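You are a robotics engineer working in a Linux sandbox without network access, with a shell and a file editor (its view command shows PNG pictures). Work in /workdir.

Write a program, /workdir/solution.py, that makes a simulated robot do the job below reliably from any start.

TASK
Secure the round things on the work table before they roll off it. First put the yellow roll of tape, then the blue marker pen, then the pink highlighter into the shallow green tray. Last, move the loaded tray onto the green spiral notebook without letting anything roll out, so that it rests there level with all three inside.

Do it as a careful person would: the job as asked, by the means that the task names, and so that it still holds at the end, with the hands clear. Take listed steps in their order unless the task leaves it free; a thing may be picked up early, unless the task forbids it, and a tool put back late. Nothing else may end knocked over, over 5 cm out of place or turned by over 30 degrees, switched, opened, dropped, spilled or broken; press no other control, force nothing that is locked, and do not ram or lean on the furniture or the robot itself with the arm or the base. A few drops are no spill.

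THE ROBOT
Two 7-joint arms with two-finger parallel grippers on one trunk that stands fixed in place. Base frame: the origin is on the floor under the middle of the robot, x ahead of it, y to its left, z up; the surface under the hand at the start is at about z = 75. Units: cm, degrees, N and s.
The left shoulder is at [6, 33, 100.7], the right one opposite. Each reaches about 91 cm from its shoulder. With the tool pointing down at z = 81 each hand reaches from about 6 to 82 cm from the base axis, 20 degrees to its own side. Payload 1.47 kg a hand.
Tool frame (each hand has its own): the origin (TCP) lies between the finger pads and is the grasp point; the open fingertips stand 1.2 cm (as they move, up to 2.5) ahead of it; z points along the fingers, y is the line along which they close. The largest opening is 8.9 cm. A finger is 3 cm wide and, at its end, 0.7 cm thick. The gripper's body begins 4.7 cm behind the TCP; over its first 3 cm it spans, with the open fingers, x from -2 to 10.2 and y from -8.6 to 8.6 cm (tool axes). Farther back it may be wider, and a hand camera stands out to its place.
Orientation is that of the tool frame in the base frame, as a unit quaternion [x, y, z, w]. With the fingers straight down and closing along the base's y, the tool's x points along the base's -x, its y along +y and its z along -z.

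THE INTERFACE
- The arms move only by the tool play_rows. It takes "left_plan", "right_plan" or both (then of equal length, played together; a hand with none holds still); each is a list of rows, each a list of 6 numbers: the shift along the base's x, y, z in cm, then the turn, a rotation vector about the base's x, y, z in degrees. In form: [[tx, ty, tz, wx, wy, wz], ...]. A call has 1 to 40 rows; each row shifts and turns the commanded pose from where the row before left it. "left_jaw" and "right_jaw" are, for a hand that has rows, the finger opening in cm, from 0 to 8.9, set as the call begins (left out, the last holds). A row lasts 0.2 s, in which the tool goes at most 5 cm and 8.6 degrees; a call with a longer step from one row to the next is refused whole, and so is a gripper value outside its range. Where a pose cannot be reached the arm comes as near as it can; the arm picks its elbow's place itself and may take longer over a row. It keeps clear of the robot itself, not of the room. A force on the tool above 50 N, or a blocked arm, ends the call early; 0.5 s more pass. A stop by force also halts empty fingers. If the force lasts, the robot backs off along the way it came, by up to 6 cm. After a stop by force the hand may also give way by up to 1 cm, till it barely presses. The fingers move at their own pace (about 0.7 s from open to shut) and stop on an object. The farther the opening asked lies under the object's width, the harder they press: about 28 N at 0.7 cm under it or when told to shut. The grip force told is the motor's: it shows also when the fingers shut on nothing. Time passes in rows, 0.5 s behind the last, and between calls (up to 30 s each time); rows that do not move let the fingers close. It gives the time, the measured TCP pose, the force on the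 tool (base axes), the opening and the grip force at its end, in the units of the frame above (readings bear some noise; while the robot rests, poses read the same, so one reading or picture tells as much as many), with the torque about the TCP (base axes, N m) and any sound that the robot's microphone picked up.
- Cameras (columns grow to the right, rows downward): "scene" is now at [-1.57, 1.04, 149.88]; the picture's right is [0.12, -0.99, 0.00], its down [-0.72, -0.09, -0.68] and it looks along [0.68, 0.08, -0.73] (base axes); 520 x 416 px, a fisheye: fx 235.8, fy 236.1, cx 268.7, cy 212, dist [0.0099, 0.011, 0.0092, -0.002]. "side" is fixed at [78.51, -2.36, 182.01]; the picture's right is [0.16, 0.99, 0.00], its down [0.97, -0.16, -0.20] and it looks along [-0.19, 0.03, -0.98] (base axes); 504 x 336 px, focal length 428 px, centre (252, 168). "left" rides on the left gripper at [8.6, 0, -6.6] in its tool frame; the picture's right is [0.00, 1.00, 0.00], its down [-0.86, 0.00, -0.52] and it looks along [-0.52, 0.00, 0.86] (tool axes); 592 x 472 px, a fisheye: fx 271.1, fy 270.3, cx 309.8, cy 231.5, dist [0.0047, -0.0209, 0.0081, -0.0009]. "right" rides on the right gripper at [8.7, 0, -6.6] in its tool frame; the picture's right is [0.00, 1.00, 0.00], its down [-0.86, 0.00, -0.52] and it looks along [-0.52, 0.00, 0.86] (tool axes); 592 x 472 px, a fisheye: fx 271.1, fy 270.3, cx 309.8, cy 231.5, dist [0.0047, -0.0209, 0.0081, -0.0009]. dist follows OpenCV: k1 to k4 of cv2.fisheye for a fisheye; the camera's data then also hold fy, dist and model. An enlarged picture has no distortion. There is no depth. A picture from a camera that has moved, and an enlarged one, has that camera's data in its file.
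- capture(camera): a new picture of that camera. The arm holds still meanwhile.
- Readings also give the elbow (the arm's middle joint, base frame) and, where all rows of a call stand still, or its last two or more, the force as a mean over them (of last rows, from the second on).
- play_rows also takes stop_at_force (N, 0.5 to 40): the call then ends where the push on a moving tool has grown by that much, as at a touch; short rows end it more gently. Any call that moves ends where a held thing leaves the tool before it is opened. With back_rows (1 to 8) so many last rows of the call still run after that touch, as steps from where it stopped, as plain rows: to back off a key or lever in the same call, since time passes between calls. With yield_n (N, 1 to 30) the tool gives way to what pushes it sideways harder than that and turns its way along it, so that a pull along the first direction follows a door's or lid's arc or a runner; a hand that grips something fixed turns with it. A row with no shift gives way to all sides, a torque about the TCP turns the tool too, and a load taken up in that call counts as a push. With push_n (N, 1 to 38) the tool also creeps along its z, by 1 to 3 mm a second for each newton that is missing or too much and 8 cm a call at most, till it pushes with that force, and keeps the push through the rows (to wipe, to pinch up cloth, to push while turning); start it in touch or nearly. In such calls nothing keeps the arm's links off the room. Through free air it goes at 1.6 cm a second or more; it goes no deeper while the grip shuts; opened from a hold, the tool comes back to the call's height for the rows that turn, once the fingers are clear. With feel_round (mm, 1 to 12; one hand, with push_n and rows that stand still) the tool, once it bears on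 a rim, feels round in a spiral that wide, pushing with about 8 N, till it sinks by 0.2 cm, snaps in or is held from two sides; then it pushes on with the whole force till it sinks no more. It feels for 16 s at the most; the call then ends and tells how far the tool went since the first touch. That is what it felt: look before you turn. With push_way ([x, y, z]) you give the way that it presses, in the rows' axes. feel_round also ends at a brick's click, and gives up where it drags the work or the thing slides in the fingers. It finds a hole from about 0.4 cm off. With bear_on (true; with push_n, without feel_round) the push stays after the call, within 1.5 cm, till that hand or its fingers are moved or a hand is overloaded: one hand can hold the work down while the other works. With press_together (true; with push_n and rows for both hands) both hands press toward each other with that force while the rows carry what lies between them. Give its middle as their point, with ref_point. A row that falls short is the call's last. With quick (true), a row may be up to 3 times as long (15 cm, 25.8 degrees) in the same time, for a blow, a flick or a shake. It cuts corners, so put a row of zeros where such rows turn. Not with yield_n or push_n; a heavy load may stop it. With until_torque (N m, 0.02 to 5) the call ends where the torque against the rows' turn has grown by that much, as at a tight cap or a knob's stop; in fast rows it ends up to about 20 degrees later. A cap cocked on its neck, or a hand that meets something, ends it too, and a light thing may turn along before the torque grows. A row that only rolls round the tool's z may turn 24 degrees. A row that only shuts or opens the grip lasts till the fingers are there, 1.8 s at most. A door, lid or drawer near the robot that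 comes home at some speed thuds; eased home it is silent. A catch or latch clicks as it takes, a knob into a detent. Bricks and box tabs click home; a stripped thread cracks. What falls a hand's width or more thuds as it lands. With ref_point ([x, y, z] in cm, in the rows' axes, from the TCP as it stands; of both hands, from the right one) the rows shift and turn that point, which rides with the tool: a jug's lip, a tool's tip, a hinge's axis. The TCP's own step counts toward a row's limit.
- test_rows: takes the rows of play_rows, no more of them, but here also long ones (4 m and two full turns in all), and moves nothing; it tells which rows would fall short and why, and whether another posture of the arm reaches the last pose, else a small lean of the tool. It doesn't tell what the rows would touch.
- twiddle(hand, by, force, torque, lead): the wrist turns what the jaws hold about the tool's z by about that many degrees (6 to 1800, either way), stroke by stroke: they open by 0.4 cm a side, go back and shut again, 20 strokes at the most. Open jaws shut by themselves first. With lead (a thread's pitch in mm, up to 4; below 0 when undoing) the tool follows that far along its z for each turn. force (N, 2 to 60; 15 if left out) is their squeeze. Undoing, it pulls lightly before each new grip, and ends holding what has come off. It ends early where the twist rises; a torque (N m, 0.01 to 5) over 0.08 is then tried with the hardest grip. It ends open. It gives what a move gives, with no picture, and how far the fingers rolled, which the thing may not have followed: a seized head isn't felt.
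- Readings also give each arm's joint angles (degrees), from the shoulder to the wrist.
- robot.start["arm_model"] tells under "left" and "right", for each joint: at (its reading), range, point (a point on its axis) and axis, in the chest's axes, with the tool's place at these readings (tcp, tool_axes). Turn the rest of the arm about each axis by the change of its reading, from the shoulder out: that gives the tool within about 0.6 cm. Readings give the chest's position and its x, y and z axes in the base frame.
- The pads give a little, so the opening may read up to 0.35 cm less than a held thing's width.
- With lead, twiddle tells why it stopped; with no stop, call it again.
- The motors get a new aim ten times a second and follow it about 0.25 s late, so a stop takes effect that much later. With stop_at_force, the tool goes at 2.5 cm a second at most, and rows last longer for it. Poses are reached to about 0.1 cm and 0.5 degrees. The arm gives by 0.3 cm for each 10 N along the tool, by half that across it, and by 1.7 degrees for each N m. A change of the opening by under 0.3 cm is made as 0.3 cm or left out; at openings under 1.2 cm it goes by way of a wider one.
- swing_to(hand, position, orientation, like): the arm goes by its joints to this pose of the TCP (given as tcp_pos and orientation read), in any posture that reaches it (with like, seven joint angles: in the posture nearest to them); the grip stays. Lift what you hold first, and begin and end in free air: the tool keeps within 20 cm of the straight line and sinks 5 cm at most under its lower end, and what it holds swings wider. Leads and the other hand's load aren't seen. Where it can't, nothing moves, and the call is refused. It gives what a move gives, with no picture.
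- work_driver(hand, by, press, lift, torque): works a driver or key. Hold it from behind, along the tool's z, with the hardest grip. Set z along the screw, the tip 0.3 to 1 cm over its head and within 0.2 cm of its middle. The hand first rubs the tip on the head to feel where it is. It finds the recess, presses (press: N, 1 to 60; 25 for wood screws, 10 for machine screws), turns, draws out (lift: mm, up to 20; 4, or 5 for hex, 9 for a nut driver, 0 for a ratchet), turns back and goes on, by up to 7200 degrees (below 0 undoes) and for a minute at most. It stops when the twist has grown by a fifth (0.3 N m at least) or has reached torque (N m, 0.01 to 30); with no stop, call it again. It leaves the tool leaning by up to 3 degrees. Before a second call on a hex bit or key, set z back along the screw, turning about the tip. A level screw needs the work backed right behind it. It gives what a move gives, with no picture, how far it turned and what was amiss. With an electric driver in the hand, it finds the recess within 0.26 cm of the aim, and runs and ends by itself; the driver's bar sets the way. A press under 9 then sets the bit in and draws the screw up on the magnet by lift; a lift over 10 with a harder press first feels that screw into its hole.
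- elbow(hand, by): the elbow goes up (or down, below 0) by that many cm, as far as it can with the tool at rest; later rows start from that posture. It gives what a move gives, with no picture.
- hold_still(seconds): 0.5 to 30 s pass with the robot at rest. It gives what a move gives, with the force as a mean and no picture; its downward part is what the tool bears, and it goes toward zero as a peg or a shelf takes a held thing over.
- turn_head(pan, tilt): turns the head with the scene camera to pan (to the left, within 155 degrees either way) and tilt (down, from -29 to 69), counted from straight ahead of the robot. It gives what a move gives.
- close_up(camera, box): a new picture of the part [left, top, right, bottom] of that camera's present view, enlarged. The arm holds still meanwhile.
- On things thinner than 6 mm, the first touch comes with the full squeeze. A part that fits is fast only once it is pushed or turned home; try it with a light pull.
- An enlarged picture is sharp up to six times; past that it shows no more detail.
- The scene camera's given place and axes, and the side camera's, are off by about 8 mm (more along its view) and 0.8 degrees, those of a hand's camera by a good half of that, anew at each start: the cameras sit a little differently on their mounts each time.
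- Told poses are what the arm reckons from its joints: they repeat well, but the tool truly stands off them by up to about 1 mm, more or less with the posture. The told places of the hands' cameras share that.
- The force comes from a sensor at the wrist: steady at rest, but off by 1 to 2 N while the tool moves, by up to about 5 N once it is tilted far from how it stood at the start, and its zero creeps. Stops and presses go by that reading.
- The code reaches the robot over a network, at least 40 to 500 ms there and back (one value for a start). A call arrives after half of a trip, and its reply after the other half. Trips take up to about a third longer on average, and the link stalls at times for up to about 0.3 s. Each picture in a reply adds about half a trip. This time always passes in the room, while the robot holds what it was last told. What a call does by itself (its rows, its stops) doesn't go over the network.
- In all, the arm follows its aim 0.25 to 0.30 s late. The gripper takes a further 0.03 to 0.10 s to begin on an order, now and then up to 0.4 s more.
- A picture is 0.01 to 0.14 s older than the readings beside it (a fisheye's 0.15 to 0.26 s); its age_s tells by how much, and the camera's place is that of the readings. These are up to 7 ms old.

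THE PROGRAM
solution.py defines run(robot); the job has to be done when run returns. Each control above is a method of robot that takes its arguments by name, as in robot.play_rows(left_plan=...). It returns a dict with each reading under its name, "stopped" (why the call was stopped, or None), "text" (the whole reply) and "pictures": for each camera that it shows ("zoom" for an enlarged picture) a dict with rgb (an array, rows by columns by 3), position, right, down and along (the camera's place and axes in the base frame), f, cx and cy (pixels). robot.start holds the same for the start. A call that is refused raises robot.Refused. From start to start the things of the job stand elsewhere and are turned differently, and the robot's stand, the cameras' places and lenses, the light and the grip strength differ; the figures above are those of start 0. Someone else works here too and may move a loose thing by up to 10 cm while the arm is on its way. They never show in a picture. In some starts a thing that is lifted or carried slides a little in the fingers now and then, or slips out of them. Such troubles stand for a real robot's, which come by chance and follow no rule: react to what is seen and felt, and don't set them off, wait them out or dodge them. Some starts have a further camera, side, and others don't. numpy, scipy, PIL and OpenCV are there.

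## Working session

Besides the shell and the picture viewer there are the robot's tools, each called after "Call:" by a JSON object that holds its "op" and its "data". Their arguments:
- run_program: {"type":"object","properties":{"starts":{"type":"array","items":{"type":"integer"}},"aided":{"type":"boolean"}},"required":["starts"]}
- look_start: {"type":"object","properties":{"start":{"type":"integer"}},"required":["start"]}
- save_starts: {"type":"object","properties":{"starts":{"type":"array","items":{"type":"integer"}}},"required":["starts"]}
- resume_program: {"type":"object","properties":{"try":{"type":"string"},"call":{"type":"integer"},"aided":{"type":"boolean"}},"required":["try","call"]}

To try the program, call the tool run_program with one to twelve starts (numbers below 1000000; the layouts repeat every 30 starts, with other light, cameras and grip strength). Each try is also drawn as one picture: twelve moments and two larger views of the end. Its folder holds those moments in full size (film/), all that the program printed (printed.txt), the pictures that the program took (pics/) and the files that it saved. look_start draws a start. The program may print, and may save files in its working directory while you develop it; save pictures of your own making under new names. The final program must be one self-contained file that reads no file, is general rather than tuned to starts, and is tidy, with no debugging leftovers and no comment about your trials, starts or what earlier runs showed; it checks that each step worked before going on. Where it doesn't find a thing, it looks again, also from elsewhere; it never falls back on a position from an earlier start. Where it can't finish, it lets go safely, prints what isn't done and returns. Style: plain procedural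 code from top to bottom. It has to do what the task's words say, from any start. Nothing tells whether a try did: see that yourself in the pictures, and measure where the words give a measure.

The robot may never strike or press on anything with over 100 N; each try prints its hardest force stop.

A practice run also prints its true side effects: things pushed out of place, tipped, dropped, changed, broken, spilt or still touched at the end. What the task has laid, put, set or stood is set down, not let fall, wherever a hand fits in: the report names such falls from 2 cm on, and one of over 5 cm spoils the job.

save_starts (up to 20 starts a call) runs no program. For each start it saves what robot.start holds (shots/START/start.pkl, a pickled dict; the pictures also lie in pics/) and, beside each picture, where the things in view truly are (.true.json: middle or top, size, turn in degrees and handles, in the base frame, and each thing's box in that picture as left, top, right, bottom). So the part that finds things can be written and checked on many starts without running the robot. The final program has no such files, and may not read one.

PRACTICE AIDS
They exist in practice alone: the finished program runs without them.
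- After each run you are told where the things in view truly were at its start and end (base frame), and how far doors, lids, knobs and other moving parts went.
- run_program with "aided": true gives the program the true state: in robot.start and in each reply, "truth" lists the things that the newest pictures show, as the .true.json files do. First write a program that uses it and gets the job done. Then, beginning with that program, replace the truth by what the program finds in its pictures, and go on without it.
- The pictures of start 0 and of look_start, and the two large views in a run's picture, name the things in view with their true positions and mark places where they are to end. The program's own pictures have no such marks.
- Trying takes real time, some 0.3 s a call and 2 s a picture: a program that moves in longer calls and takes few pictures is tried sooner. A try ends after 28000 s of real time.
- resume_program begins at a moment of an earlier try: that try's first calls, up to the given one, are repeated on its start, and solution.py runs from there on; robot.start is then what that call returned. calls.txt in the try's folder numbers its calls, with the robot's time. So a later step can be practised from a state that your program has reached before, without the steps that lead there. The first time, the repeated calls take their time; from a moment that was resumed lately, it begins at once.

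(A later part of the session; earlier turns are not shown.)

Call:
{"op": "run_program", "data": {"starts": [121,122,126,128,131,136,137,138,142,143]}}

```text
start 121: the program ran to its end; ended at 263 s after 136 calls; force stops 0; side effects: none; picture: runs/019_start121/film.png
truly, at the start (base frame, cm): insulating tape middle [45.2, 14.6, 75.9], turned -169.0 degrees; small tray top [62.0, 7.0, 75.5], turned -90.0 degrees; marker pen middle [52.1, 46.6, 75.9], turned -1.0 degrees; highlighter middle [61.3, -6.6, 75.8], turned 13.0 degrees; small tray middle [62.0, 7.0, 76.3], turned -90.0 degrees; notebook middle [54.2, -24.4, 75.6], turned -137.0 degrees; screen cloth middle [76.7, 1.2, 75.1], its own corners [[82.2, 10.7, 75.1], [68.2, 6.7, 75.0], [71.5, -7.4, 75.1], [85.4, -3.4, 75.1]], 100% lying open; gadget drawer middle [58.7, -0.5, 62.3], slid to 0.0 (shut 0.0, open 32.8)
truly, at the end (base frame, cm): insulating tape middle [59.4, -26.1, 77.6], turned 85.0 degrees; small tray top [54.0, -24.6, 76.7], turned 134.0 degrees; marker pen middle [52.0, -26.7, 77.6], turned 124.0 degrees; highlighter middle [53.7, -20.8, 77.5], turned -76.0 degrees; small tray middle [54.0, -24.6, 77.5], turned 134.0 degrees; notebook middle [54.2, -24.4, 75.6], turned -137.0 degrees; white charger middle [78.0, 47.8, 76.3], turned -95.0 degrees; table phone plug middle [77.5, 38.6, 75.3], turned -87.0 degrees
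truly, parts that move: gadget drawer slides from 0 (shut) to 328 (open) mm: 0 at the start, 0 to 0 on the way, 0 at the end; lamp head turns from -20 (shut) to 50 (open) degrees: -0.4 at the start, -0.4 to -0.4 on the way, -0.4 at the end; lamp button slides from 0 (shut) to 2 (open) mm: -0 at the start, -0 to -0 on the way, -0 at the end; blue phone power key slides from 0 (shut) to 1 (open) mm: -0 at the start, -0 to -0 on the way, -0 at the end; power bank button slides from 0 (shut) to 1 (open) mm: -0 at the start, -0 to -0 on the way, -0 at the end; stationery drawer slides from 0 (shut) to 328 (open) mm: 0 at the start, 0 to 0 on the way, 0 at the end
Done: the tray rests on the notebook with the tape, the marker and the highlighter in it.

start 122: the program ran to its end; ended at 437 s after 197 calls; force stops 0; side effects: none; picture: runs/019_start122/film.png
truly, at the start (base frame, cm): insulating tape middle [48.6, 39.9, 75.9], turned 61.0 degrees; small tray top [64.7, 4.0, 75.5], turned -166.0 degrees; marker pen middle [68.4, 42.0, 75.9], turned 99.0 degrees; highlighter middle [43.8, 12.9, 75.8], turned 122.0 degrees; small tray middle [64.7, 4.0, 76.3], turned -166.0 degrees; notebook middle [51.3, -17.9, 75.6], turned 94.0 degrees; gadget drawer middle [58.7, -0.5, 62.3], slid to 0.0 (shut 0.0, open 32.8); screen cloth middle [76.7, 1.2, 75.1], its own corners [[82.2, 10.7, 75.1], [68.6, 6.8, 75.0], [71.5, -7.4, 75.1], [85.4, -3.4, 75.1]], 100% lying open; blue phone middle [75.0, 25.0, 75.4], turned 4.0 degrees; table phone plug middle [77.5, 38.6, 75.3], turned -87.0 degrees; white charger middle [78.0, 47.8, 76.3], turned -95.0 degrees
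truly, at the end (base frame, cm): insulating tape middle [45.2, -16.4, 77.6], turned 50.0 degrees; small tray top [51.1, -17.7, 76.7], turned -175.0 degrees; marker pen middle [51.2, -20.0, 77.5], turned -165.0 degrees; highlighter middle [54.3, -14.5, 77.5], turned -147.0 degrees; small tray middle [51.1, -17.7, 77.5], turned -175.0 degrees; notebook middle [51.3, -17.9, 75.6], turned 94.0 degrees; power bank button middle [74.1, 60.8, 78.0], slid to -0.0 (shut 0.0, open 0.1); white charger middle [78.0, 47.8, 76.3], turned -95.0 degrees; table phone plug middle [77.5, 38.6, 75.3], turned -87.0 degrees
truly, parts that move: gadget drawer slides from 0 (shut) to 328 (open) mm: 0 at the start, 0 to 0 on the way, 0 at the end; lamp head turns from -20 (shut) to 50 (open) degrees: -0.4 at the start, -0.4 to -0.4 on the way, -0.4 at the end; lamp button slides from 0 (shut) to 2 (open) mm: -0 at the start, -0 to -0 on the way, -0 at the end; power bank button slides from 0 (shut) to 1 (open) mm: -0 at the start, -0 to -0 on the way, -0 at the end; stationery drawer slides from 0 (shut) to 328 (open) mm: 0 at the start, 0 to 0 on the way, 0 at the end; blue phone power key slides from 0 (shut) to 1 (open) mm: -0 at the start, -0 to -0 on the way, -0 at the end; fan button slides from 0 (shut) to 2 (open) mm: -0 at the start, -0 to -0 on the way, -0 at the end
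Looking again: the highlighter slipped out of the fingers.
Looking again: the highlighter slipped out of the fingers.
Looking again: the highlighter slipped out of the fingers.
Done: the tray rests on the notebook with the tape, the marker and the highlighter in it.

start 126: the program ran to its end; ended at 254 s after 136 calls; force stops 0; side effects: none; picture: runs/019_start126/film.png
truly, at the start (base frame, cm): insulating tape middle [55.9, 27.6, 75.9], turned 147.0 degrees; small tray top [64.2, 2.3, 75.5], turned 170.0 degrees; marker pen middle [71.9, 23.9, 75.9], turned 91.0 degrees; highlighter middle [66.6, -18.7, 75.8], turned 23.0 degrees; small tray middle [64.2, 2.3, 76.3], turned 170.0 degrees; notebook middle [64.4, -39.3, 75.6], turned -117.0 degrees
truly, at the end (base frame, cm): insulating tape middle [60.0, -35.6, 77.6], turned 135.0 degrees; small tray top [64.3, -39.8, 76.7], turned 153.0 degrees; marker pen middle [63.0, -42.7, 77.6], turned 163.0 degrees; highlighter middle [68.0, -39.2, 77.5], turned 4.0 degrees; small tray middle [64.3, -39.8, 77.5], turned 153.0 degrees; notebook middle [64.4, -39.3, 75.6], turned -117.0 degrees
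truly, parts that move: gadget drawer slides from 0 (shut) to 328 (open) mm: 0 at the start, 0 to 0 on the way, 0 at the end; lamp head turns from -20 (shut) to 50 (open) degrees: -0.4 at the start, -0.4 to -0.4 on the way, -0.4 at the end; power bank button slides from 0 (shut) to 1 (open) mm: -0 at the start, -0 to -0 on the way, -0 at the end; stationery drawer slides from 0 (shut) to 328 (open) mm: 0 at the start, 0 to 0 on the way, 0 at the end; lamp button slides from 0 (shut) to 2 (open) mm: -0 at the start, -0 to -0 on the way, -0 at the end; blue phone power key slides from 0 (shut) to 1 (open) mm: -0 at the start, -0 to -0 on the way, -0 at the end
Done: the tray rests on the notebook with the tape, the marker and the highlighter in it.

start 128: the program ran to its end; ended at 293 s after 154 calls; force stops 0; side effects: none; picture: runs/019_start128/film.png
truly, at the start (base frame, cm): insulating tape middle [67.0, 19.6, 75.9], turned -85.0 degrees; small tray top [66.9, -2.3, 75.5], turned 16.0 degrees; marker pen middle [68.5, 32.2, 75.9], turned 1.0 degrees; highlighter middle [43.8, -15.0, 75.8], turned 45.0 degrees; small tray middle [66.9, -2.3, 76.3], turned 16.0 degrees; notebook middle [56.8, -34.8, 75.6], turned 15.0 degrees; sponge middle [74.0, 76.0, 76.6]; stationery drawer middle [58.8, 65.4, 62.3], slid to 0.0 (shut 0.0, open 32.8); gadget drawer middle [58.7, -5.5, 62.3], slid to 0.0 (shut 0.0, open 32.8); screen cloth middle [76.7, -3.8, 75.1], its own corners [[82.2, 5.7, 75.1], [68.6, 1.7, 75.0], [71.5, -12.4, 75.1], [85.4, -8.5, 75.1]], 100% lying open; power bank middle [76.8, 55.3, 76.5], turned -100.0 degrees
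truly, at the end (base frame, cm): insulating tape middle [57.3, -29.7, 77.6], turned -154.0 degrees; small tray top [57.1, -34.9, 76.7], turned -75.0 degrees; marker pen middle [55.7, -38.1, 77.6], turned -60.0 degrees; highlighter middle [58.0, -38.1, 77.5], turned -59.0 degrees; small tray middle [57.1, -34.9, 77.5], turned -75.0 degrees; notebook middle [56.8, -34.8, 75.6], turned 15.0 degrees; power bank middle [76.8, 55.3, 76.5], turned -100.0 degrees; white charger middle [78.0, 42.8, 76.3], turned -95.0 degrees
truly, parts that move: stationery drawer slides from 0 (shut) to 328 (open) mm: 0 at the start, 0 to 0 on the way, 0 at the end; gadget drawer slides from 0 (shut) to 328 (open) mm: 0 at the start, 0 to 0 on the way, 0 at the end; lamp head turns from -20 (shut) to 50 (open) degrees: -0.4 at the start, -0.4 to -0.4 on the way, -0.4 at the end; lamp button slides from 0 (shut) to 2 (open) mm: -0 at the start, -0 to -0 on the way, -0 at the end; power bank button slides from 0 (shut) to 1 (open) mm: -0 at the start, -0 to -0 on the way, -0 at the end; blue phone power key slides from 0 (shut) to 1 (open) mm: -0 at the start, -0 to -0 on the way, -0 at the end
Looking again: the tape has moved.
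Done: the tray rests on the notebook with the tape, the marker and the highlighter in it.

start 131: the program ran to its end; ended at 376 s after 170 calls; force stops 0; side effects: none; picture: runs/019_start131/film.png
truly, at the start (base frame, cm): insulating tape middle [41.2, 2.4, 75.9], turned 126.0 degrees; small tray top [56.5, -5.6, 75.5], turned -90.0 degrees; marker pen middle [62.7, 32.2, 75.9], turned 8.0 degrees; highlighter middle [44.6, -12.5, 75.8], turned -92.0 degrees; small tray middle [56.5, -5.6, 76.3], turned -90.0 degrees; notebook middle [62.4, -31.9, 75.6], turned -62.0 degrees; blue phone middle [70.0, 15.0, 75.4], turned 4.0 degrees; table phone plug middle [72.5, 28.5, 75.3], turned -87.0 degrees; white charger middle [73.0, 37.8, 76.3], turned -95.0 degrees; table wide usb plug middle [77.5, 37.4, 76.4], turned -95.0 degrees; screen cloth middle [71.7, -8.8, 75.1], its own corners [[77.2, 0.7, 75.1], [63.2, -3.3, 75.0], [66.5, -17.4, 75.1], [80.4, -13.5, 75.1]], 100% lying open; power bank button middle [69.1, 50.8, 78.0], slid to -0.0 (shut 0.0, open 0.1); gadget drawer middle [53.7, -10.5, 62.3], slid to 0.0 (shut 0.0, open 32.8); empty cable box middle [82.8, 4.8, 76.3], turned -176.0 degrees; power bank middle [71.8, 50.3, 76.5], turned -100.0 degrees; table charging cable middle [92.9, 24.8, 75.2]
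truly, at the end (base frame, cm): insulating tape middle [65.7, -27.8, 77.6], turned 108.0 degrees; small tray top [62.6, -32.1, 76.7], turned -152.0 degrees; marker pen middle [64.2, -35.0, 77.6], turned -162.0 degrees; highlighter middle [59.6, -32.1, 77.5], turned 179.0 degrees; small tray middle [62.6, -32.1, 77.5], turned -152.0 degrees; notebook middle [62.4, -31.9, 75.6], turned -62.0 degrees; power bank middle [71.8, 50.3, 76.5], turned -100.0 degrees; white charger middle [73.0, 37.8, 76.3], turned -95.0 degrees; table wide usb plug middle [77.5, 37.4, 76.4], turned -95.0 degrees; table phone plug middle [72.5, 28.5, 75.3], turned -87.0 degrees
truly, parts that move: power bank button slides from 0 (shut) to 1 (open) mm: -0 at the start, -0 to -0 on the way, -0 at the end; gadget drawer slides from 0 (shut) to 328 (open) mm: 0 at the start, 0 to 0 on the way, 0 at the end; lamp head turns from -20 (shut) to 50 (open) degrees: -0.4 at the start, -0.4 to -0.4 on the way, -0.4 at the end; lamp button slides from 0 (shut) to 2 (open) mm: -0 at the start, -0 to -0 on the way, -0 at the end; blue phone power key slides from 0 (shut) to 1 (open) mm: -0 at the start, -0 to -0 on the way, -0 at the end; stationery drawer slides from 0 (shut) to 328 (open) mm: 0 at the start, 0 to 0 on the way, 0 at the end
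Looking again: the tray slipped out of the fingers.
Done: the tray rests on the notebook with the tape, the marker and the highlighter in it.

start 136: the program ran to its end; ended at 303 s after 152 calls; force stops 0; side effects: lamp head was changed; picture: runs/019_start136/film.png
truly, at the start (base frame, cm): insulating tape middle [38.8, 10.6, 75.9], turned 20.0 degrees; small tray top [63.7, -1.5, 75.5], turned -117.0 degrees; marker pen middle [53.2, 36.0, 75.9], turned 50.0 degrees; highlighter middle [46.2, -13.9, 75.8], turned 101.0 degrees; small tray middle [63.7, -1.5, 76.3], turned -117.0 degrees; notebook middle [64.7, -24.6, 75.6], turned -99.0 degrees; screen cloth middle [71.7, 1.2, 75.1], its own corners [[77.1, 10.7, 75.1], [63.6, 6.8, 75.0], [66.5, -7.4, 75.0], [80.4, -3.4, 75.1]], 100% lying open; blue phone middle [70.0, 25.0, 75.4], turned 4.0 degrees; gadget drawer middle [53.7, -0.5, 62.3], slid to 0.0 (shut 0.0, open 32.8)
truly, at the end (base frame, cm): insulating tape middle [69.7, -27.1, 77.6], turned -102.0 degrees; small tray top [65.0, -25.0, 76.7], turned 171.0 degrees; marker pen middle [64.6, -29.8, 77.5], turned -16.0 degrees; highlighter middle [62.4, -23.5, 77.5], turned 128.0 degrees; small tray middle [65.0, -25.0, 77.5], turned 171.0 degrees; notebook middle [64.7, -24.6, 75.6], turned -99.0 degrees; white charger middle [73.0, 47.8, 76.3], turned -95.0 degrees; table phone plug middle [72.5, 38.5, 75.3], turned -87.0 degrees; power bank middle [71.8, 60.3, 76.5], turned -100.0 degrees; table wide usb plug middle [77.5, 47.4, 76.4], turned -95.0 degrees; blue phone middle [70.0, 25.0, 75.4], turned 4.0 degrees
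truly, parts that move: gadget drawer slides from 0 (shut) to 328 (open) mm: 0 at the start, 0 to 0 on the way, 0 at the end; lamp head turns from -20 (shut) to 50 (open) degrees: -0.4 at the start, -0.4 to 15.6 on the way, 15.6 at the end; lamp button slides from 0 (shut) to 2 (open) mm: -0 at the start, -0 to -0 on the way, -0 at the end; blue phone power key slides from 0 (shut) to 1 (open) mm: -0 at the start, -0 to -0 on the way, -0 at the end; power bank button slides from 0 (shut) to 1 (open) mm: -0 at the start, -0 to -0 on the way, -0 at the end; stationery drawer slides from 0 (shut) to 328 (open) mm: 0 at the start, 0 to 0 on the way, 0 at the end
Looking again: the marker is not where it was.
Done: the tray rests on the notebook with the tape, the marker and the highlighter in it.

start 137: the program ran to its end; ended at 309 s after 152 calls; force stops 0; side effects: none; picture: runs/019_start137/film.png
truly, at the start (base frame, cm): insulating tape middle [41.9, 29.6, 75.9], turned 33.0 degrees; small tray top [58.2, -5.7, 75.5], turned 97.0 degrees; marker pen middle [55.8, 45.4, 75.9], turned 142.0 degrees; highlighter middle [40.5, -8.4, 75.8], turned 168.0 degrees; small tray middle [58.2, -5.7, 76.3], turned 97.0 degrees; notebook middle [41.3, -32.9, 75.6], turned -180.0 degrees; screen cloth middle [71.7, -3.8, 75.1], its own corners [[77.2, 5.7, 75.1], [63.5, 1.8, 75.0], [66.5, -12.4, 75.1], [80.4, -8.5, 75.1]], 100% lying open; gadget drawer middle [53.7, -5.5, 62.3], slid to 0.0 (shut 0.0, open 32.8); lamp head middle [90.5, -1.6, 100.7], turned to -0.4 degrees (shut -20.0, open 50.0); blue phone middle [70.0, 20.0, 75.4], turned 4.0 degrees; empty cable box middle [82.8, 9.8, 76.3], turned -176.0 degrees
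truly, at the end (base frame, cm): insulating tape middle [38.1, -28.5, 77.6], turned -26.0 degrees; small tray top [40.7, -33.2, 76.7], turned 91.0 degrees; marker pen middle [44.2, -33.3, 77.6], turned 80.0 degrees; highlighter middle [39.2, -36.2, 77.5], turned -120.0 degrees; small tray middle [40.7, -33.2, 77.5], turned 91.0 degrees; notebook middle [41.3, -32.9, 75.6], turned -180.0 degrees; white charger middle [73.0, 42.8, 76.3], turned -95.0 degrees; power bank middle [71.8, 55.3, 76.5], turned -100.0 degrees; table phone plug middle [72.5, 33.5, 75.3], turned -87.0 degrees; table wide usb plug middle [77.5, 42.4, 76.4], turned -95.0 degrees
truly, parts that move: gadget drawer slides from 0 (shut) to 328 (open) mm: 0 at the start, 0 to 0 on the way, 0 at the end; lamp head turns from -20 (shut) to 50 (open) degrees: -0.4 at the start, -0.4 to -0.4 on the way, -0.4 at the end; lamp button slides from 0 (shut) to 2 (open) mm: -0 at the start, -0 to -0 on the way, -0 at the end; stationery drawer slides from 0 (shut) to 328 (open) mm: 0 at the start, 0 to 0 on the way, 0 at the end; blue phone power key slides from 0 (shut) to 1 (open) mm: -0 at the start, -0 to -0 on the way, -0 at the end; power bank button slides from 0 (shut) to 1 (open) mm: -0 at the start, -0 to -0 on the way, -0 at the end; fan rotor turns from 0 (shut) to 360 (open) degrees: 0 at the start, 0 to 0 on the way, 0 at the end
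Looking again: the tape has moved.
Done: the tray rests on the notebook with the tape, the marker and the highlighter in it.

start 138: the program ran to its end; ended at 320 s after 143 calls; force stops 0; side effects: none; picture: runs/019_start138/film.png
truly, at the start (base frame, cm): insulating tape middle [41.7, 33.6, 75.9], turned 69.0 degrees; small tray top [57.0, -1.0, 75.5], turned -158.0 degrees; marker pen middle [58.4, 42.2, 75.9], turned 147.0 degrees; highlighter middle [47.2, 18.9, 75.8], turned -10.0 degrees; small tray middle [57.0, -1.0, 76.3], turned -158.0 degrees; notebook middle [60.5, -26.0, 75.6], turned -134.0 degrees; screen cloth middle [71.7, -3.8, 75.1], its own corners [[77.2, 5.7, 75.1], [63.6, 1.8, 75.0], [66.5, -12.4, 75.1], [80.4, -8.5, 75.1]], 100% lying open; white charger middle [73.0, 42.8, 76.3], turned -95.0 degrees; table phone plug middle [72.5, 33.5, 75.3], turned -87.0 degrees; gadget drawer middle [53.7, -5.5, 62.3], slid to 0.0 (shut 0.0, open 32.8); power bank middle [71.8, 55.3, 76.5], turned -100.0 degrees; table wide usb plug middle [77.5, 42.4, 76.4], turned -95.0 degrees; blue phone middle [70.0, 20.0, 75.4], turned 4.0 degrees
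truly, at the end (base frame, cm): insulating tape middle [58.7, -20.9, 77.6], turned -63.0 degrees; small tray top [60.3, -26.0, 76.7], turned 137.0 degrees; marker pen middle [58.4, -28.4, 77.6], turned 147.0 degrees; highlighter middle [64.0, -27.1, 77.5], turned -14.0 degrees; small tray middle [60.3, -26.0, 77.5], turned 137.0 degrees; notebook middle [60.5, -26.0, 75.6], turned -134.0 degrees; power bank button middle [69.1, 55.8, 78.0], slid to -0.0 (shut 0.0, open 0.1); white charger middle [73.0, 42.8, 76.3], turned -95.0 degrees; power bank middle [71.8, 55.3, 76.5], turned -100.0 degrees; table phone plug middle [72.5, 33.5, 75.3], turned -87.0 degrees; table wide usb plug middle [77.5, 42.4, 76.4], turned -95.0 degrees
truly, parts that move: gadget drawer slides from 0 (shut) to 328 (open) mm: 0 at the start, 0 to 0 on the way, 0 at the end; lamp head turns from -20 (shut) to 50 (open) degrees: -0.4 at the start, -0.4 to -0.4 on the way, -0.4 at the end; lamp button slides from 0 (shut) to 2 (open) mm: -0 at the start, -0 to -0 on the way, -0 at the end; blue phone power key slides from 0 (shut) to 1 (open) mm: -0 at the start, -0 to -0 on the way, -0 at the end; stationery drawer slides from 0 (shut) to 328 (open) mm: 0 at the start, 0 to 0 on the way, 0 at the end; power bank button slides from 0 (shut) to 1 (open) mm: -0 at the start, -0 to -0 on the way, -0 at the end; fan rotor turns from 0 (shut) to 360 (open) degrees: 0 at the start, 0 to 0 on the way, 0 at the end
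Done: the tray rests on the notebook with the tape, the marker and the highlighter in it.

start 142: the program ran to its end; ended at 418 s after 203 calls; force stops 0; side effects: none; picture: runs/019_start142/film.png
truly, at the start (base frame, cm): insulating tape middle [44.0, 43.1, 75.9], turned -83.0 degrees; small tray top [66.8, -3.7, 75.5], turned 80.0 degrees; marker pen middle [50.6, 28.0, 75.9], turned -13.0 degrees; highlighter middle [43.8, 10.7, 75.8], turned 31.0 degrees; small tray middle [66.8, -3.7, 76.3], turned 80.0 degrees; notebook middle [57.5, -33.7, 75.6], turned 142.0 degrees; screen cloth middle [76.7, -3.8, 75.1], its own corners [[82.2, 5.7, 75.1], [68.6, 1.8, 75.0], [71.5, -12.4, 75.1], [85.4, -8.5, 75.1]], 100% lying open; gadget drawer middle [58.7, -5.5, 62.3], slid to 0.0 (shut 0.0, open 32.8); lamp head middle [95.5, -1.6, 100.7], turned to -0.4 degrees (shut -20.0, open 50.0); blue phone middle [75.0, 20.0, 75.4], turned 4.0 degrees
truly, at the end (base frame, cm): insulating tape middle [58.2, -27.9, 77.6], turned -139.0 degrees; small tray top [57.3, -33.4, 76.7], turned 52.0 degrees; marker pen middle [60.0, -35.6, 77.5], turned -146.0 degrees; highlighter middle [54.5, -36.0, 77.5], turned 23.0 degrees; small tray middle [57.3, -33.4, 77.5], turned 52.0 degrees; notebook middle [57.5, -33.7, 75.6], turned 142.0 degrees; power bank middle [76.8, 55.3, 76.5], turned -100.0 degrees; white charger middle [78.0, 42.8, 76.3], turned -95.0 degrees
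truly, parts that move: gadget drawer slides from 0 (shut) to 328 (open) mm: 0 at the start, 0 to 0 on the way, 0 at the end; lamp head turns from -20 (shut) to 50 (open) degrees: -0.4 at the start, -0.4 to -0.4 on the way, -0.4 at the end; lamp button slides from 0 (shut) to 2 (open) mm: -0 at the start, -0 to -0 on the way, -0 at the end; stationery drawer slides from 0 (shut) to 328 (open) mm: 0 at the start, 0 to 0 on the way, 0 at the end; power bank button slides from 0 (shut) to 1 (open) mm: -0 at the start, -0 to -0 on the way, -0 at the end; blue phone power key slides from 0 (shut) to 1 (open) mm: -0 at the start, -0 to -0 on the way, -0 at the end
Looking again: the tray slipped out of the fingers.
Looking again: the tray slipped out of the fingers.
Done: the tray rests on the notebook with the tape, the marker and the highlighter in it.

start 143: the program ran to its end; ended at 281 s after 137 calls; force stops 0; side effects: none; picture: runs/019_start143/film.png
truly, at the start (base frame, cm): insulating tape middle [39.0, 7.8, 75.9], turned 121.0 degrees; small tray top [60.9, -4.4, 75.5], turned -7.0 degrees; marker pen middle [61.8, 30.9, 75.9], turned -80.0 degrees; highlighter middle [43.1, -7.6, 75.8], turned -35.0 degrees; small tray middle [60.9, -4.4, 76.3], turned -7.0 degrees; notebook middle [50.6, -31.3, 75.6], turned 91.0 degrees; blue phone middle [70.0, 15.0, 75.4], turned 4.0 degrees; screen cloth middle [71.7, -8.8, 75.1], its own corners [[77.2, 0.7, 75.1], [63.6, -3.2, 75.0], [66.5, -17.4, 75.1], [80.4, -13.5, 75.1]], 100% lying open; gadget drawer middle [53.7, -10.5, 62.3], slid to 0.0 (shut 0.0, open 32.8); table phone plug middle [72.5, 28.5, 75.3], turned -87.0 degrees
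truly, at the end (base frame, cm): insulating tape middle [45.6, -30.1, 77.6], turned 155.0 degrees; small tray top [50.6, -30.9, 76.7], turned 1.0 degrees; marker pen middle [51.4, -33.8, 77.7], turned 7.0 degrees; highlighter middle [54.1, -29.1, 77.5], turned 34.0 degrees; small tray middle [50.6, -30.9, 77.5], turned 1.0 degrees; notebook middle [50.6, -31.3, 75.6], turned 91.0 degrees; power bank button middle [69.1, 50.8, 78.0], slid to -0.0 (shut 0.0, open 0.1); power bank middle [71.8, 50.3, 76.5], turned -100.0 degrees; white charger middle [73.0, 37.8, 76.3], turned -95.0 degrees; table wide usb plug middle [77.5, 37.4, 76.4], turned -95.0 degrees; table phone plug middle [72.5, 28.5, 75.3], turned -87.0 degrees
truly, parts that move: gadget drawer slides from 0 (shut) to 328 (open) mm: 0 at the start, 0 to 0 on the way, 0 at the end; lamp head turns from -20 (shut) to 50 (open) degrees: -0.4 at the start, -0.4 to -0.4 on the way, -0.4 at the end; lamp button slides from 0 (shut) to 2 (open) mm: -0 at the start, -0 to -0 on the way, -0 at the end; blue phone power key slides from 0 (shut) to 1 (open) mm: -0 at the start, -0 to -0 on the way, -0 at the end; power bank button slides from 0 (shut) to 1 (open) mm: -0 at the start, -0 to -0 on the way, -0 at the end; stationery drawer slides from 0 (shut) to 328 (open) mm: 0 at the start, 0 to 0 on the way, 0 at the end; fan button slides from 0 (shut) to 2 (open) mm: -0 at the start, -0 to -0 on the way, -0 at the end
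Done: the tray rests on the notebook with the tape, the marker and the highlighter in it.
```

```bash
cd /workdir && wc -l main.py && ls runs | tail -15 && ls runs/019_start136 && cat runs/019_start136/printed.txt && cat runs/019_start136/calls.txt | head -150
```

```text
1094 main.py
017_start7
018_start13
018_start15
018_start20
018_start26
019_start121
019_start122
019_start126
019_start128
019_start131
019_start136
019_start137
019_start138
019_start142
019_start143
calls.txt
film
film.png
pics
printed.txt
solution.py
Looking again: the marker is not where it was.
Done: the tray rests on the notebook with the tape, the marker and the highlighter in it.
1 4.0 s swing_to
2 7.8 s swing_to
3 9.6 s play_rows
4 9.7 s capture
5 11.6 s play_rows
6 11.7 s capture
7 13.8 s play_rows
8 13.9 s capture
9 15.8 s play_rows
10 15.9 s capture
11 16.4 s capture
12 16.5 s capture
13 23.8 s play_rows
14 26.6 s play_rows
15 26.7 s capture
16 30.9 s play_rows
17 34.2 s play_rows
18 34.3 s capture
19 34.7 s test_rows
20 36.3 s play_rows
21 36.4 s capture
22 37.9 s play_rows
23 43.0 s play_rows
24 44.2 s play_rows
25 46.1 s play_rows
26 47.9 s play_rows
27 48.2 s test_rows
28 51.5 s play_rows
29 51.6 s capture
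30 52.1 s test_rows
31 53.4 s play_rows
32 57.9 s play_rows
33 59.6 s play_rows
34 61.6 s play_rows
35 63.5 s play_rows
36 64.9 s play_rows
37 65.0 s capture
38 69.5 s play_rows
39 69.6 s capture
40 70.4 s test_rows
41 72.9 s play_rows
42 73.0 s capture
43 75.0 s play_rows
44 76.6 s play_rows
45 79.1 s play_rows
46 81.7 s play_rows
47 81.8 s capture
48 82.0 s capture
49 90.6 s play_rows
50 93.5 s play_rows
51 93.6 s capture
52 98.3 s play_rows
53 100.5 s play_rows
54 100.6 s capture
55 101.5 s test_rows
56 103.7 s play_rows
57 103.8 s capture
58 105.4 s play_rows
59 109.8 s play_rows
60 111.1 s play_rows
61 112.9 s play_rows
62 114.8 s play_rows
63 115.2 s test_rows
64 119.6 s play_rows
65 119.7 s capture
66 120.3 s test_rows
67 121.5 s play_rows
68 126.7 s play_rows
69 128.3 s play_rows
70 130.2 s play_rows
71 132.0 s play_rows
72 135.5 s play_rows
73 135.6 s capture
74 139.8 s play_rows
75 139.9 s capture
76 140.6 s test_rows
77 142.7 s play_rows
78 142.8 s capture
79 144.3 s play_rows
80 148.9 s play_rows
81 150.2 s play_rows
82 152.1 s play_rows
83 153.9 s play_rows
84 154.5 s test_rows
85 159.3 s play_rows
86 159.4 s capture
87 160.1 s test_rows
88 161.3 s play_rows
89 166.0 s play_rows
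90 167.6 s play_rows
91 169.5 s play_rows
92 171.3 s play_rows
93 174.2 s play_rows
94 174.3 s capture
95 178.1 s play_rows
96 180.6 s play_rows
97 180.7 s capture
98 181.0 s capture
99 189.0 s play_rows
100 191.9 s play_rows
101 192.0 s capture
102 194.0 s test_rows
103 196.2 s play_rows
104 201.1 s play_rows
105 202.9 s play_rows
106 206.0 s play_rows
107 206.1 s test_rows
108 206.2 s test_rows
109 210.6 s play_rows
110 210.7 s capture
111 212.5 s play_rows
112 217.3 s play_rows
113 218.6 s play_rows
114 220.2 s play_rows
115 222.3 s play_rows
116 227.9 s play_rows
117 229.1 s hold_still
118 231.1 s play_rows
119 232.6 s play_rows
120 234.2 s play_rows
121 235.4 s play_rows
122 239.7 s play_rows
123 241.3 s play_rows
124 243.2 s play_rows
125 245.1 s play_rows
126 248.9 s play_rows
127 252.4 s play_rows
128 252.5 s capture
129 256.6 s play_rows
130 259.2 s play_rows
131 259.3 s capture
132 262.5 s play_rows
133 262.6 s capture
134 263.4 s test_rows
135 265.3 s play_rows
136 265.4 s capture
137 267.2 s play_rows
138 272.0 s play_rows
139 273.3 s play_rows
140 274.9 s play_rows
141 277.0 s play_rows
142 283.4 s play_rows
143 285.7 s play_rows
144 285.8 s capture
145 289.7 s play_rows
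146 291.4 s play_rows
147 293.2 s play_rows
148 294.9 s play_rows
149 297.1 s play_rows
150 298.9 s play_rows
```

```bash
cd /workdir && sed -n 1,420p main.py
```

```text
"""Put the tape, the marker and the highlighter into the tray, then set the tray on the notebook.

Things are found by colour and outline in the hand cameras' pictures, and looked at again before every touch.
A thing's pose is (x, y, yaw). A hand's pose is (x, y, z, yaw, tilt, roll): at (yaw, 0, 0) the fingers point down
and the camera stands toward yaw; tilt swings the fingers toward the camera's side. Units: cm, degrees, N.
"""
import itertools

import cv2
import numpy as np
from scipy.optimize import minimize
from scipy.spatial.transform import Rotation

HANDS = ("left", "right")
SIDE = {"left": 1, "right": -1}
OTHER = {"left": "right", "right": "left"}
ITEMS = ("tape", "marker", "highlighter")

# Heights, and outlines as (half length, half width, corner radius).
TABLE = 75.0
TRAY_FLOOR, TRAY_RIM, TRAY_WALL, NOTEBOOK_TOP = 0.5, 2.5, 0.4, 1.3
SHAPE = {"tape": (3.1, 3.1, 3.1), "marker": (6.75, 0.92, 0.4), "highlighter": (6.1, 0.85, 0.4),
         "tray": (10.0, 7.0, 1.3), "notebook": (10.5, 7.6, 0.2), "cloth": (7.25, 7.25, 0.1)}
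TRAY_INSIDE = (9.6, 6.6, 0.9)
# The turn after which a thing looks the same again.
SYMMETRY = {"tape": 1, "marker": 360, "highlighter": 180, "tray": 180, "notebook": 180, "cloth": 90}
# The slices (height, inset) that make up a thing's silhouette, the middle one first.
SLICES = {"tape": [(0.95, 0), (0.1, 0), (1.85, 0)], "marker": [(0.9, 0), (0.26, 0.26), (1.54, 0.26)],
          "highlighter": [(0.85, 0), (0.25, 0.25), (1.45, 0.25)], "tray": [(1.5, 0), (0.6, 0), (2.45, 0)],
          "notebook": [(1.3, 0)], "cloth": [(0.1, 0)]}
# A packing in the tray's frame that leaves room for the fingers, also at the middle of both long walls.
SLOTS = {"tape": (5.3, -2.5, 0), "marker": (-0.1, 3.2, 9), "highlighter": (-3.0, -2.0, 29)}

# Colours as (log red/green, log blue/green), measured against the gripper's white housing.
COLOURS = {"yellow": (0.17, -1.0), "pink": (0.42, 0.13), "blue": (-0.3, 0.48), "white": (0.0, -0.01),
           "mint": (-0.14, -0.05), "green": (-0.52, -0.48), "sky": (-0.2, 0.2), "wood": (0.1, -0.31)}
LABEL = {colour: i for i, colour in enumerate(["unseen", "dark", *COLOURS])}
PAINT = {"tape": "yellow", "marker": "blue", "highlighter": "pink", "tray": "mint", "notebook": "green",
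         "cloth": "sky"}
# The stretches along a pen that are white: the marker's barrel, and either end of the highlighter.
WHITE_PARTS = {"marker": [(-6.0, 1.9)], "highlighter": [(-7.0, -5.0), (5.0, 7.0)]}
# How far the seen edge of a thing may lie off its outline.
SLACK = {"tape": 0.15, "marker": 0.15, "highlighter": 0.15, "tray": 0.35, "notebook": 0.35, "cloth": 0.6}

CAMERA = np.array([8.65, 0, -6.65])
# Balls (x, y, z, radius) in the tool frame that stand in for the hand and the wrist.
HAND_BALLS = np.array([(0, 0, -2, 3), (0, 3, -6.5, 3.2), (0, -3, -6.5, 3.2), (7, 0, -7.5, 3.5),
                       (0, 0, -12, 5), (0, 0, -18, 5), (0, 0, -24, 6)])
# Places to survey the table from: x, distance to the hand's own side, z, tilt.
OUTLOOKS = ((59, 25, 118, 13), (48, 42, 112, 18), (62, 19, 108, 22))
WIDE_OPEN, PIN_OPENING = 8.9, 2.5
TIP_GAP = 0.3
CARRY = 3.8
FINGERS_DOWN = Rotation.from_quat([1, 0, 0, 0])
UP = np.array([0, 0, 1.0, 0, 0, 0])

readings = {}   # the robot's latest readings
cameras = {}    # hand: calibration of its camera
world = {}      # thing: pose
held = {}       # what is being carried, and how
bumps = []      # spots where the fingers ran into something
fallen = set()  # things that were not put down as planned


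class Trouble(Exception):
    """A step did not go as planned."""


# ---------------------------------------------------------------- geometry on the table

def wrap(angle, period=360):
    return (angle + period / 2) % period - period / 2


def grid(*axes):
    return np.stack(np.meshgrid(*axes, indexing="ij"), -1).reshape(-1, len(axes)).astype(float)


def square(centre, reach, step):
    steps = step * np.arange(-int(reach / step), int(reach / step) + 1)
    return centre[:2] + grid(steps, steps).reshape(len(steps), len(steps), 2)


def with_last(points, value):
    return np.concatenate([points, np.broadcast_to(np.asarray(value)[..., None], points.shape[:-1] + (1,))], -1)


def to_base(points, pose):
    c, s = np.cos(np.radians(pose[..., 2])), np.sin(np.radians(pose[..., 2]))
    u, v = points[..., 0], points[..., 1]
    return np.stack([pose[..., 0] + c * u - s * v, pose[..., 1] + s * u + c * v], -1)


def to_local(points, pose):
    c, s = np.cos(np.radians(pose[..., 2])), np.sin(np.radians(pose[..., 2]))
    x, y = points[..., 0] - pose[..., 0], points[..., 1] - pose[..., 1]
    return np.stack([c * x + s * y, c * y - s * x], -1)


def compose(frame, local):
    return with_last(to_base(local, frame), frame[..., 2] + local[..., 2])


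def relative(pose, frame):
    return with_last(to_local(pose, frame), pose[..., 2] - frame[..., 2])


def apart(a, b):
    return np.linalg.norm(a[..., :2] - b[..., :2], axis=-1)


def distance(points, pose, shape):
    """Signed distance of points from an outline, below zero inside it."""
    q = np.abs(to_local(points, pose)) - [shape[0] - shape[2], shape[1] - shape[2]]
    return np.linalg.norm(np.maximum(q, 0), axis=-1) + np.minimum(q.max(-1), 0) - shape[2]


def outline(name):
    a, b, _ = SHAPE[name]
    if name == "tape":
        angles = np.linspace(0, 2 * np.pi, 20, endpoint=False)
        return a * np.c_[np.cos(angles), np.sin(angles)]
    return np.r_[grid(np.linspace(-a, a, 11), [-b, b]), grid([-a, a], np.arange(1.5 - b, b - 1, 1.5))]


def finger_outline(opening):
    return grid([-1.5, 0, 1.5], [-opening / 2 - 0.7, -opening / 2, opening / 2, opening / 2 + 0.7])


def gap(name, pose, other):
    """The least distance from a thing at this pose (or these poses) to another thing."""
    return distance(to_base(outline(name), pose[..., None, :]), world[other], SHAPE[other]).min(-1)


def in_tray(name, pose=None):
    points = to_base(outline(name), world[name] if pose is None else pose)
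    return distance(points, world["tray"], TRAY_INSIDE).max() < 0.8


def stowed(name):
    """Whether an item lies on the tray's floor, and neither across the rim nor on an earlier item."""
    axis = to_base(grid(np.linspace(-5.5, 5.5, 23), [0]), world[name])
    return in_tray(name) and all(distance(axis, world[other], SHAPE[other]).min() > 0
                                 for other in ITEMS[:ITEMS.index(name)])


def on_notebook():
    return apart(world["tray"], world["notebook"]) < 2.2


def on_cloth():
    return "cloth" in world and gap("cloth", world["cloth"], "tray") < 0.5 and level("tray", world["tray"]) == TABLE


def level(name, pose):
    """The height at which a thing lies if it is at this pose."""
    if held.get("name") == name:
        return hand_pose(held["hand"])[2] - held["drop"]
    if name in ITEMS and "tray" in world and gap(name, pose, "tray") < -0.5:
        return level("tray", world["tray"]) + (TRAY_FLOOR if in_tray(name, pose) else 1.5)
    if name not in ("notebook", "cloth") and "notebook" in world:
        if distance(pose, world["notebook"], SHAPE["notebook"]) < 0:
            return TABLE + NOTEBOOK_TOP
        if gap(name, pose, "notebook") < -1:
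            return TABLE + NOTEBOOK_TOP / 2
    return TABLE


def set_pose(name, pose):
    """Record a thing's pose; what lies in the tray goes along with it."""
    if name == "tray" and name in world:
        for item in ITEMS:
            if item in world and item != held.get("name") and in_tray(item):
                world[item] = compose(pose, relative(world[item], world["tray"]))
    world[name] = pose


# ---------------------------------------------------------------- the arms

def shoulder(hand):
    return np.array([6, 33 * SIDE[hand], 100.7])


def nearest_hand(name):
    return min(HANDS, key=lambda hand: apart(world[name], shoulder(hand)))


def bearing(hand, point):
    way = point[..., :2] - shoulder(hand)[:2]
    return np.degrees(np.arctan2(way[..., 1], way[..., 0]))


def unwind(hand, pose):
    """The same pose with its yaw counted from the arm's own direction, which keeps the wrist from winding up."""
    pose = np.array(pose, float)
    pose[..., 3] = bearing(hand, pose) + wrap(pose[..., 3] - bearing(hand, pose))
    return pose


def orientation(pose):
    return Rotation.from_euler("ZXY", pose[..., [3, 5, 4]] * [1, 1, -1], degrees=True) * FINGERS_DOWN


def hand_pose(hand):
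    turn = Rotation.from_quat(readings[hand + "_orientation"]) * FINGERS_DOWN
    yaw, roll, pitch = turn.as_euler("ZXY", degrees=True)
    return unwind(hand, [*readings[hand + "_tcp_pos"], yaw, -pitch, roll])


def tip_ahead(opening):
    return np.interp(opening, [0, 1.8, 3, 4.5, 6, 7.2, 8.9], [2.42, 2.49, 2.46, 2.35, 2.1, 1.8, 1.25])


def tip_spot(hand):
    """Where the fingertips are over the table, as (x, y, yaw)."""
    pose = hand_pose(hand)
    tips = pose[:3] + orientation(pose).apply([0, 0, tip_ahead(readings[hand + "_gripper_width"])])
    return np.array([tips[0], tips[1], pose[3]])


def tool_poses(spots, height, tilt, roll, opening):
    """Hand poses with the fingertips at these spots and their lowest corner at this height."""
    poses = np.zeros(spots.shape[:-1] + (6,))
    poses[..., [0, 1, 3]] = spots
    poses[..., 2] = height + 1.5 * np.sin(np.radians(abs(tilt))) + (opening / 2 + 0.7) * np.sin(np.radians(abs(roll)))
    poses[..., 4:] = tilt, roll
    poses[..., :3] -= orientation(poses).apply([0, 0, tip_ahead(opening)])
    return poses


def stretch(hand, pose):
    """The distance from shoulder to wrist that a pose needs; the straight arm gives 64.9."""
    axis = orientation(pose).apply([0, 0, 1])
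    way = pose[..., :3] - 24.7 * axis - shoulder(hand)
    along = (way * axis).sum(-1)
    across = np.linalg.norm(way - along[..., None] * axis, axis=-1)
    return np.hypot(along, across - 7.6)


def strain(hand, pose):
    """How awkward it is to work at a pose and lift from it; infinite out of reach."""
    reach = stretch(hand, pose + CARRY * UP)
    twist = np.abs(wrap(pose[..., 3] - bearing(hand, pose)))
    cost = 0.15 * np.maximum(reach - 60, 0) + 0.2 * (twist / 90) ** 2 + np.abs(pose[..., 4:]) @ [0.012, 0.03]
    return np.where((reach < 64) & (twist < 150), cost, np.inf)


def within_reach(hand, pose):
    pose = np.array(pose, float)
    while stretch(hand, pose) > 63 and apart(pose, shoulder(hand)) > 20:
        pose[:2] -= 0.5 * (pose[:2] - shoulder(hand)[:2]) / apart(pose, shoulder(hand))
    return pose


def hand_balls(poses):
    return poses[..., None, :3] + HAND_BALLS[:, :3] @ np.swapaxes(orientation(poses).as_matrix(), -1, -2)


def room_between(poses, other_pose):
    """The clearance between one hand at each of these poses and the other hand."""
    spans = np.linalg.norm(hand_balls(poses)[..., None, :] - hand_balls(other_pose), axis=-1)
    return (spans - HAND_BALLS[:, 3, None] - HAND_BALLS[:, 3]).min((-1, -2))


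def rows_between(start, goal, parts, pivot=(0, 0, 0)):
    """Rows that carry the pivot (in the tool frame) along a straight line."""
    poses = start + parts[:, None] * (goal - start)
    turns = orientation(poses)
    arms = turns.apply(pivot)
    places = poses[:, :3] + arms[0] + parts[:, None] * (arms[-1] - arms[0]) - arms
    return np.c_[np.diff(places, axis=0), (turns[1:] * turns[:-1].inv()).as_rotvec(degrees=True)]


def note(reply):
    readings.update({key: value for key, value in reply.items() if key.startswith(HANDS)})
    return reply


def play(robot, hand, rows, jaw=None, **options):
    """Play rows; tells why they were stopped, if they were."""
    if jaw is not None:
        options[hand + "_jaw"] = float(jaw)
    for first in range(0, len(rows), 40):
        reply = note(robot.play_rows(**{hand + "_plan": rows[first:first + 40].tolist()}, **options))
        if reply["stopped"]:
            return reply["stopped"]
    return None


def slipped():
    return bool(held) and readings[held["hand"] + "_gripper_width"] < held["least_width"]


def move(robot, hand, goal, jaw=None, step=4.0, turn=7.5, pivot=(0, 0, 0)):
    """Go straight to a pose, easing in and out, with at most this step and turn in a row."""
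    start, goal = hand_pose(hand), unwind(hand, goal)
    if jaw is None and np.abs(goal - start).max() < 0.05:
        return
    fine = rows_between(start, goal, np.linspace(0, 1, 21), pivot)
    count = 3 + int(20 * (np.linalg.norm(fine.reshape(-1, 2, 3), axis=2) / [step, turn]).max())
    pace = np.minimum(np.minimum(np.arange(1, count + 1), np.arange(count, 0, -1)), 3)
    stopped = play(robot, hand, rows_between(start, goal, np.r_[0, np.cumsum(pace)] / pace.sum(), pivot), jaw)
    if slipped():
        raise Trouble(f"the {held['name']} slipped out of the fingers")
    miss = hand_pose(hand) - goal
    if stopped or np.linalg.norm(miss[:3]) > 1 or np.abs(wrap(miss[3:])).max() > 4:
        raise Trouble(f"the {hand} hand did not get where it should ({stopped or 'out of reach'})")


def reachable(robot, hand, poses):
    rows, start = [], hand_pose(hand)
    for pose in poses:
        goal = unwind(hand, pose)
        rows += rows_between(start, goal, np.linspace(0, 1, 3 + int(abs(goal[3] - start[3]) / 60))).tolist()
        start = goal
    try:
        return "fall short" not in robot.test_rows(**{hand + "_plan": rows})["text"]
    except robot.Refused:
        return False


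def set_jaw(robot, hand, opening):
    play(robot, hand, np.zeros((4, 6)), min(opening, WIDE_OPEN))
    return readings[hand + "_gripper_width"]


def lower(robot, hand, z):
    """Sink until something is touched, as expected at height z; tells how much higher that was."""
    quick = max(0, int((hand_pose(hand)[2] - z - 0.6) / 0.25))
    play(robot, hand, np.outer([-0.25] * quick + [-0.12] * 26, UP), stop_at_force=3.5)
    return hand_pose(hand)[2] - z


def rise(robot, hand):
    """Take an empty hand straight up from the table, if it is near it."""
    for height, step in ((TABLE + 9, 1.5), (TABLE + 18, 3.0)):
        pose = hand_pose(hand)
        if pose[2] < height - 1:
            goal = within_reach(hand, pose + (height - pose[2]) * UP)
            try:
                move(robot, hand, goal, step=step)
            except Trouble:
                move(robot, hand, goal, step=step)


def swing(robot, hand, pose):
    """Go to a pose in free air with the elbow up and the forearm untwisted."""
    turn = -SIDE[hand] * float(bearing(hand, pose))
    note(robot.swing_to(hand=hand, position=pose[:3].tolist(), orientation=orientation(pose).as_quat().tolist(),
                        like=[turn, 20, 0, 110, 0, 100, turn]))


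def travel(robot, hand, pose):
    """Take an empty hand to a pose high over the table, and open it."""
    rise(robot, hand)
    if np.abs(hand_pose(hand) - unwind(hand, pose)).max() < 1 and readings[hand + "_gripper_width"] > 8.5:
        return
    try:
        move(robot, hand, pose, jaw=WIDE_OPEN)
    except Trouble:
        swing(robot, hand, pose)


def outlook(hand, number=0):
    x, y, z, tilt = OUTLOOKS[number]
    return np.array([x, SIDE[hand] * y, z, 0, tilt, 0], float)


def park(robot, hand):
    travel(robot, hand, np.array([48, 46 * SIDE[hand], 108, 0, 0, 0], float))


# ---------------------------------------------------------------- pictures

def project(view, points):
    """The pixels of base-frame points in a fisheye picture."""
    q = (points - view["position"]) @ np.array([view["right"], view["down"], view["along"]]).T
    radius = np.hypot(q[..., 0], q[..., 1]) + 1e-9
    angle = np.minimum(np.arctan2(radius, q[..., 2]), 1.6)
    bent = angle * np.polyval([*view["dist"][::-1], 1], angle ** 2) / radius
    return q[..., :2] * bent[..., None] * [view["f"], view["fy"]] + [view["cx"], view["cy"]]


def sample(image, view, points, method=cv2.INTER_NEAREST):
    """What an image of this view shows at base-frame points."""
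    pixels = project(view, points).reshape(-1, 2).astype(np.float32)
    padded = np.r_[pixels, np.zeros((1000 - len(pixels) % 1000, 2), np.float32)].reshape(-1, 1000, 2)
    values = cv2.remap(image, padded, None, method).reshape((-1,) + image.shape[2:])
    return values[:len(pixels)].reshape(points.shape[:-1] + image.shape[2:])


def from_tool(hand, points):
    return points @ Rotation.from_quat(readings[hand + "_orientation"]).as_matrix().T + readings[hand + "_tcp_pos"]


def smoothed(picture):
    return cv2.GaussianBlur(picture["rgb"].astype(np.float32), (0, 0), 0.8)


def tint(rgb):
    return np.log((rgb[..., [0, 2]] + 2) / (rgb[..., [1]] + 2))


def mount_error(hand, pictures):
    """How far the camera sits off its told place (tool axes), from where it sees the dark fingertips."""
    brightness = np.log(np.clip(np.max([smoothed(picture).mean(2) for picture in pictures], 0), 25, 90))
    opening = readings[hand + "_gripper_width"]
    y, z = opening / 2, tip_ahead(opening) - 0.3
    edges = np.array([(1.5, y + t, z, 0, 0, 1) for t in np.linspace(0.1, 0.6, 6)]
                     + [(1.5, y + 0.7, z - t, 0, 1, 0) for t in np.linspace(0.2, 1.4, 6)]
                     + [(t, y, z, 0, -1, 0) for t in np.linspace(-1.2, 1.2, 6)])
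    points, outward = np.hsplit(np.r_[edges, edges * [1, -1, 1, 1, -1, 1]], 2)
    error = np.zeros(3)
    for step, count in ((0.12, 15), (0.03, 6)):
        errors = error + grid(*[step * np.arange(-count, count + 1)] * 3)
        beside, within = (sample(brightness, pictures[-1], from_tool(hand, points + off * outward - errors[:, None]),
                                 cv2.INTER_LINEAR) for off in (step + 0.05, -step - 0.05))
        contrast = (beside - within).mean(1)
        error = errors[contrast.argmax()]
    return error if contrast.max() > 0.3 else np.zeros(3)
```

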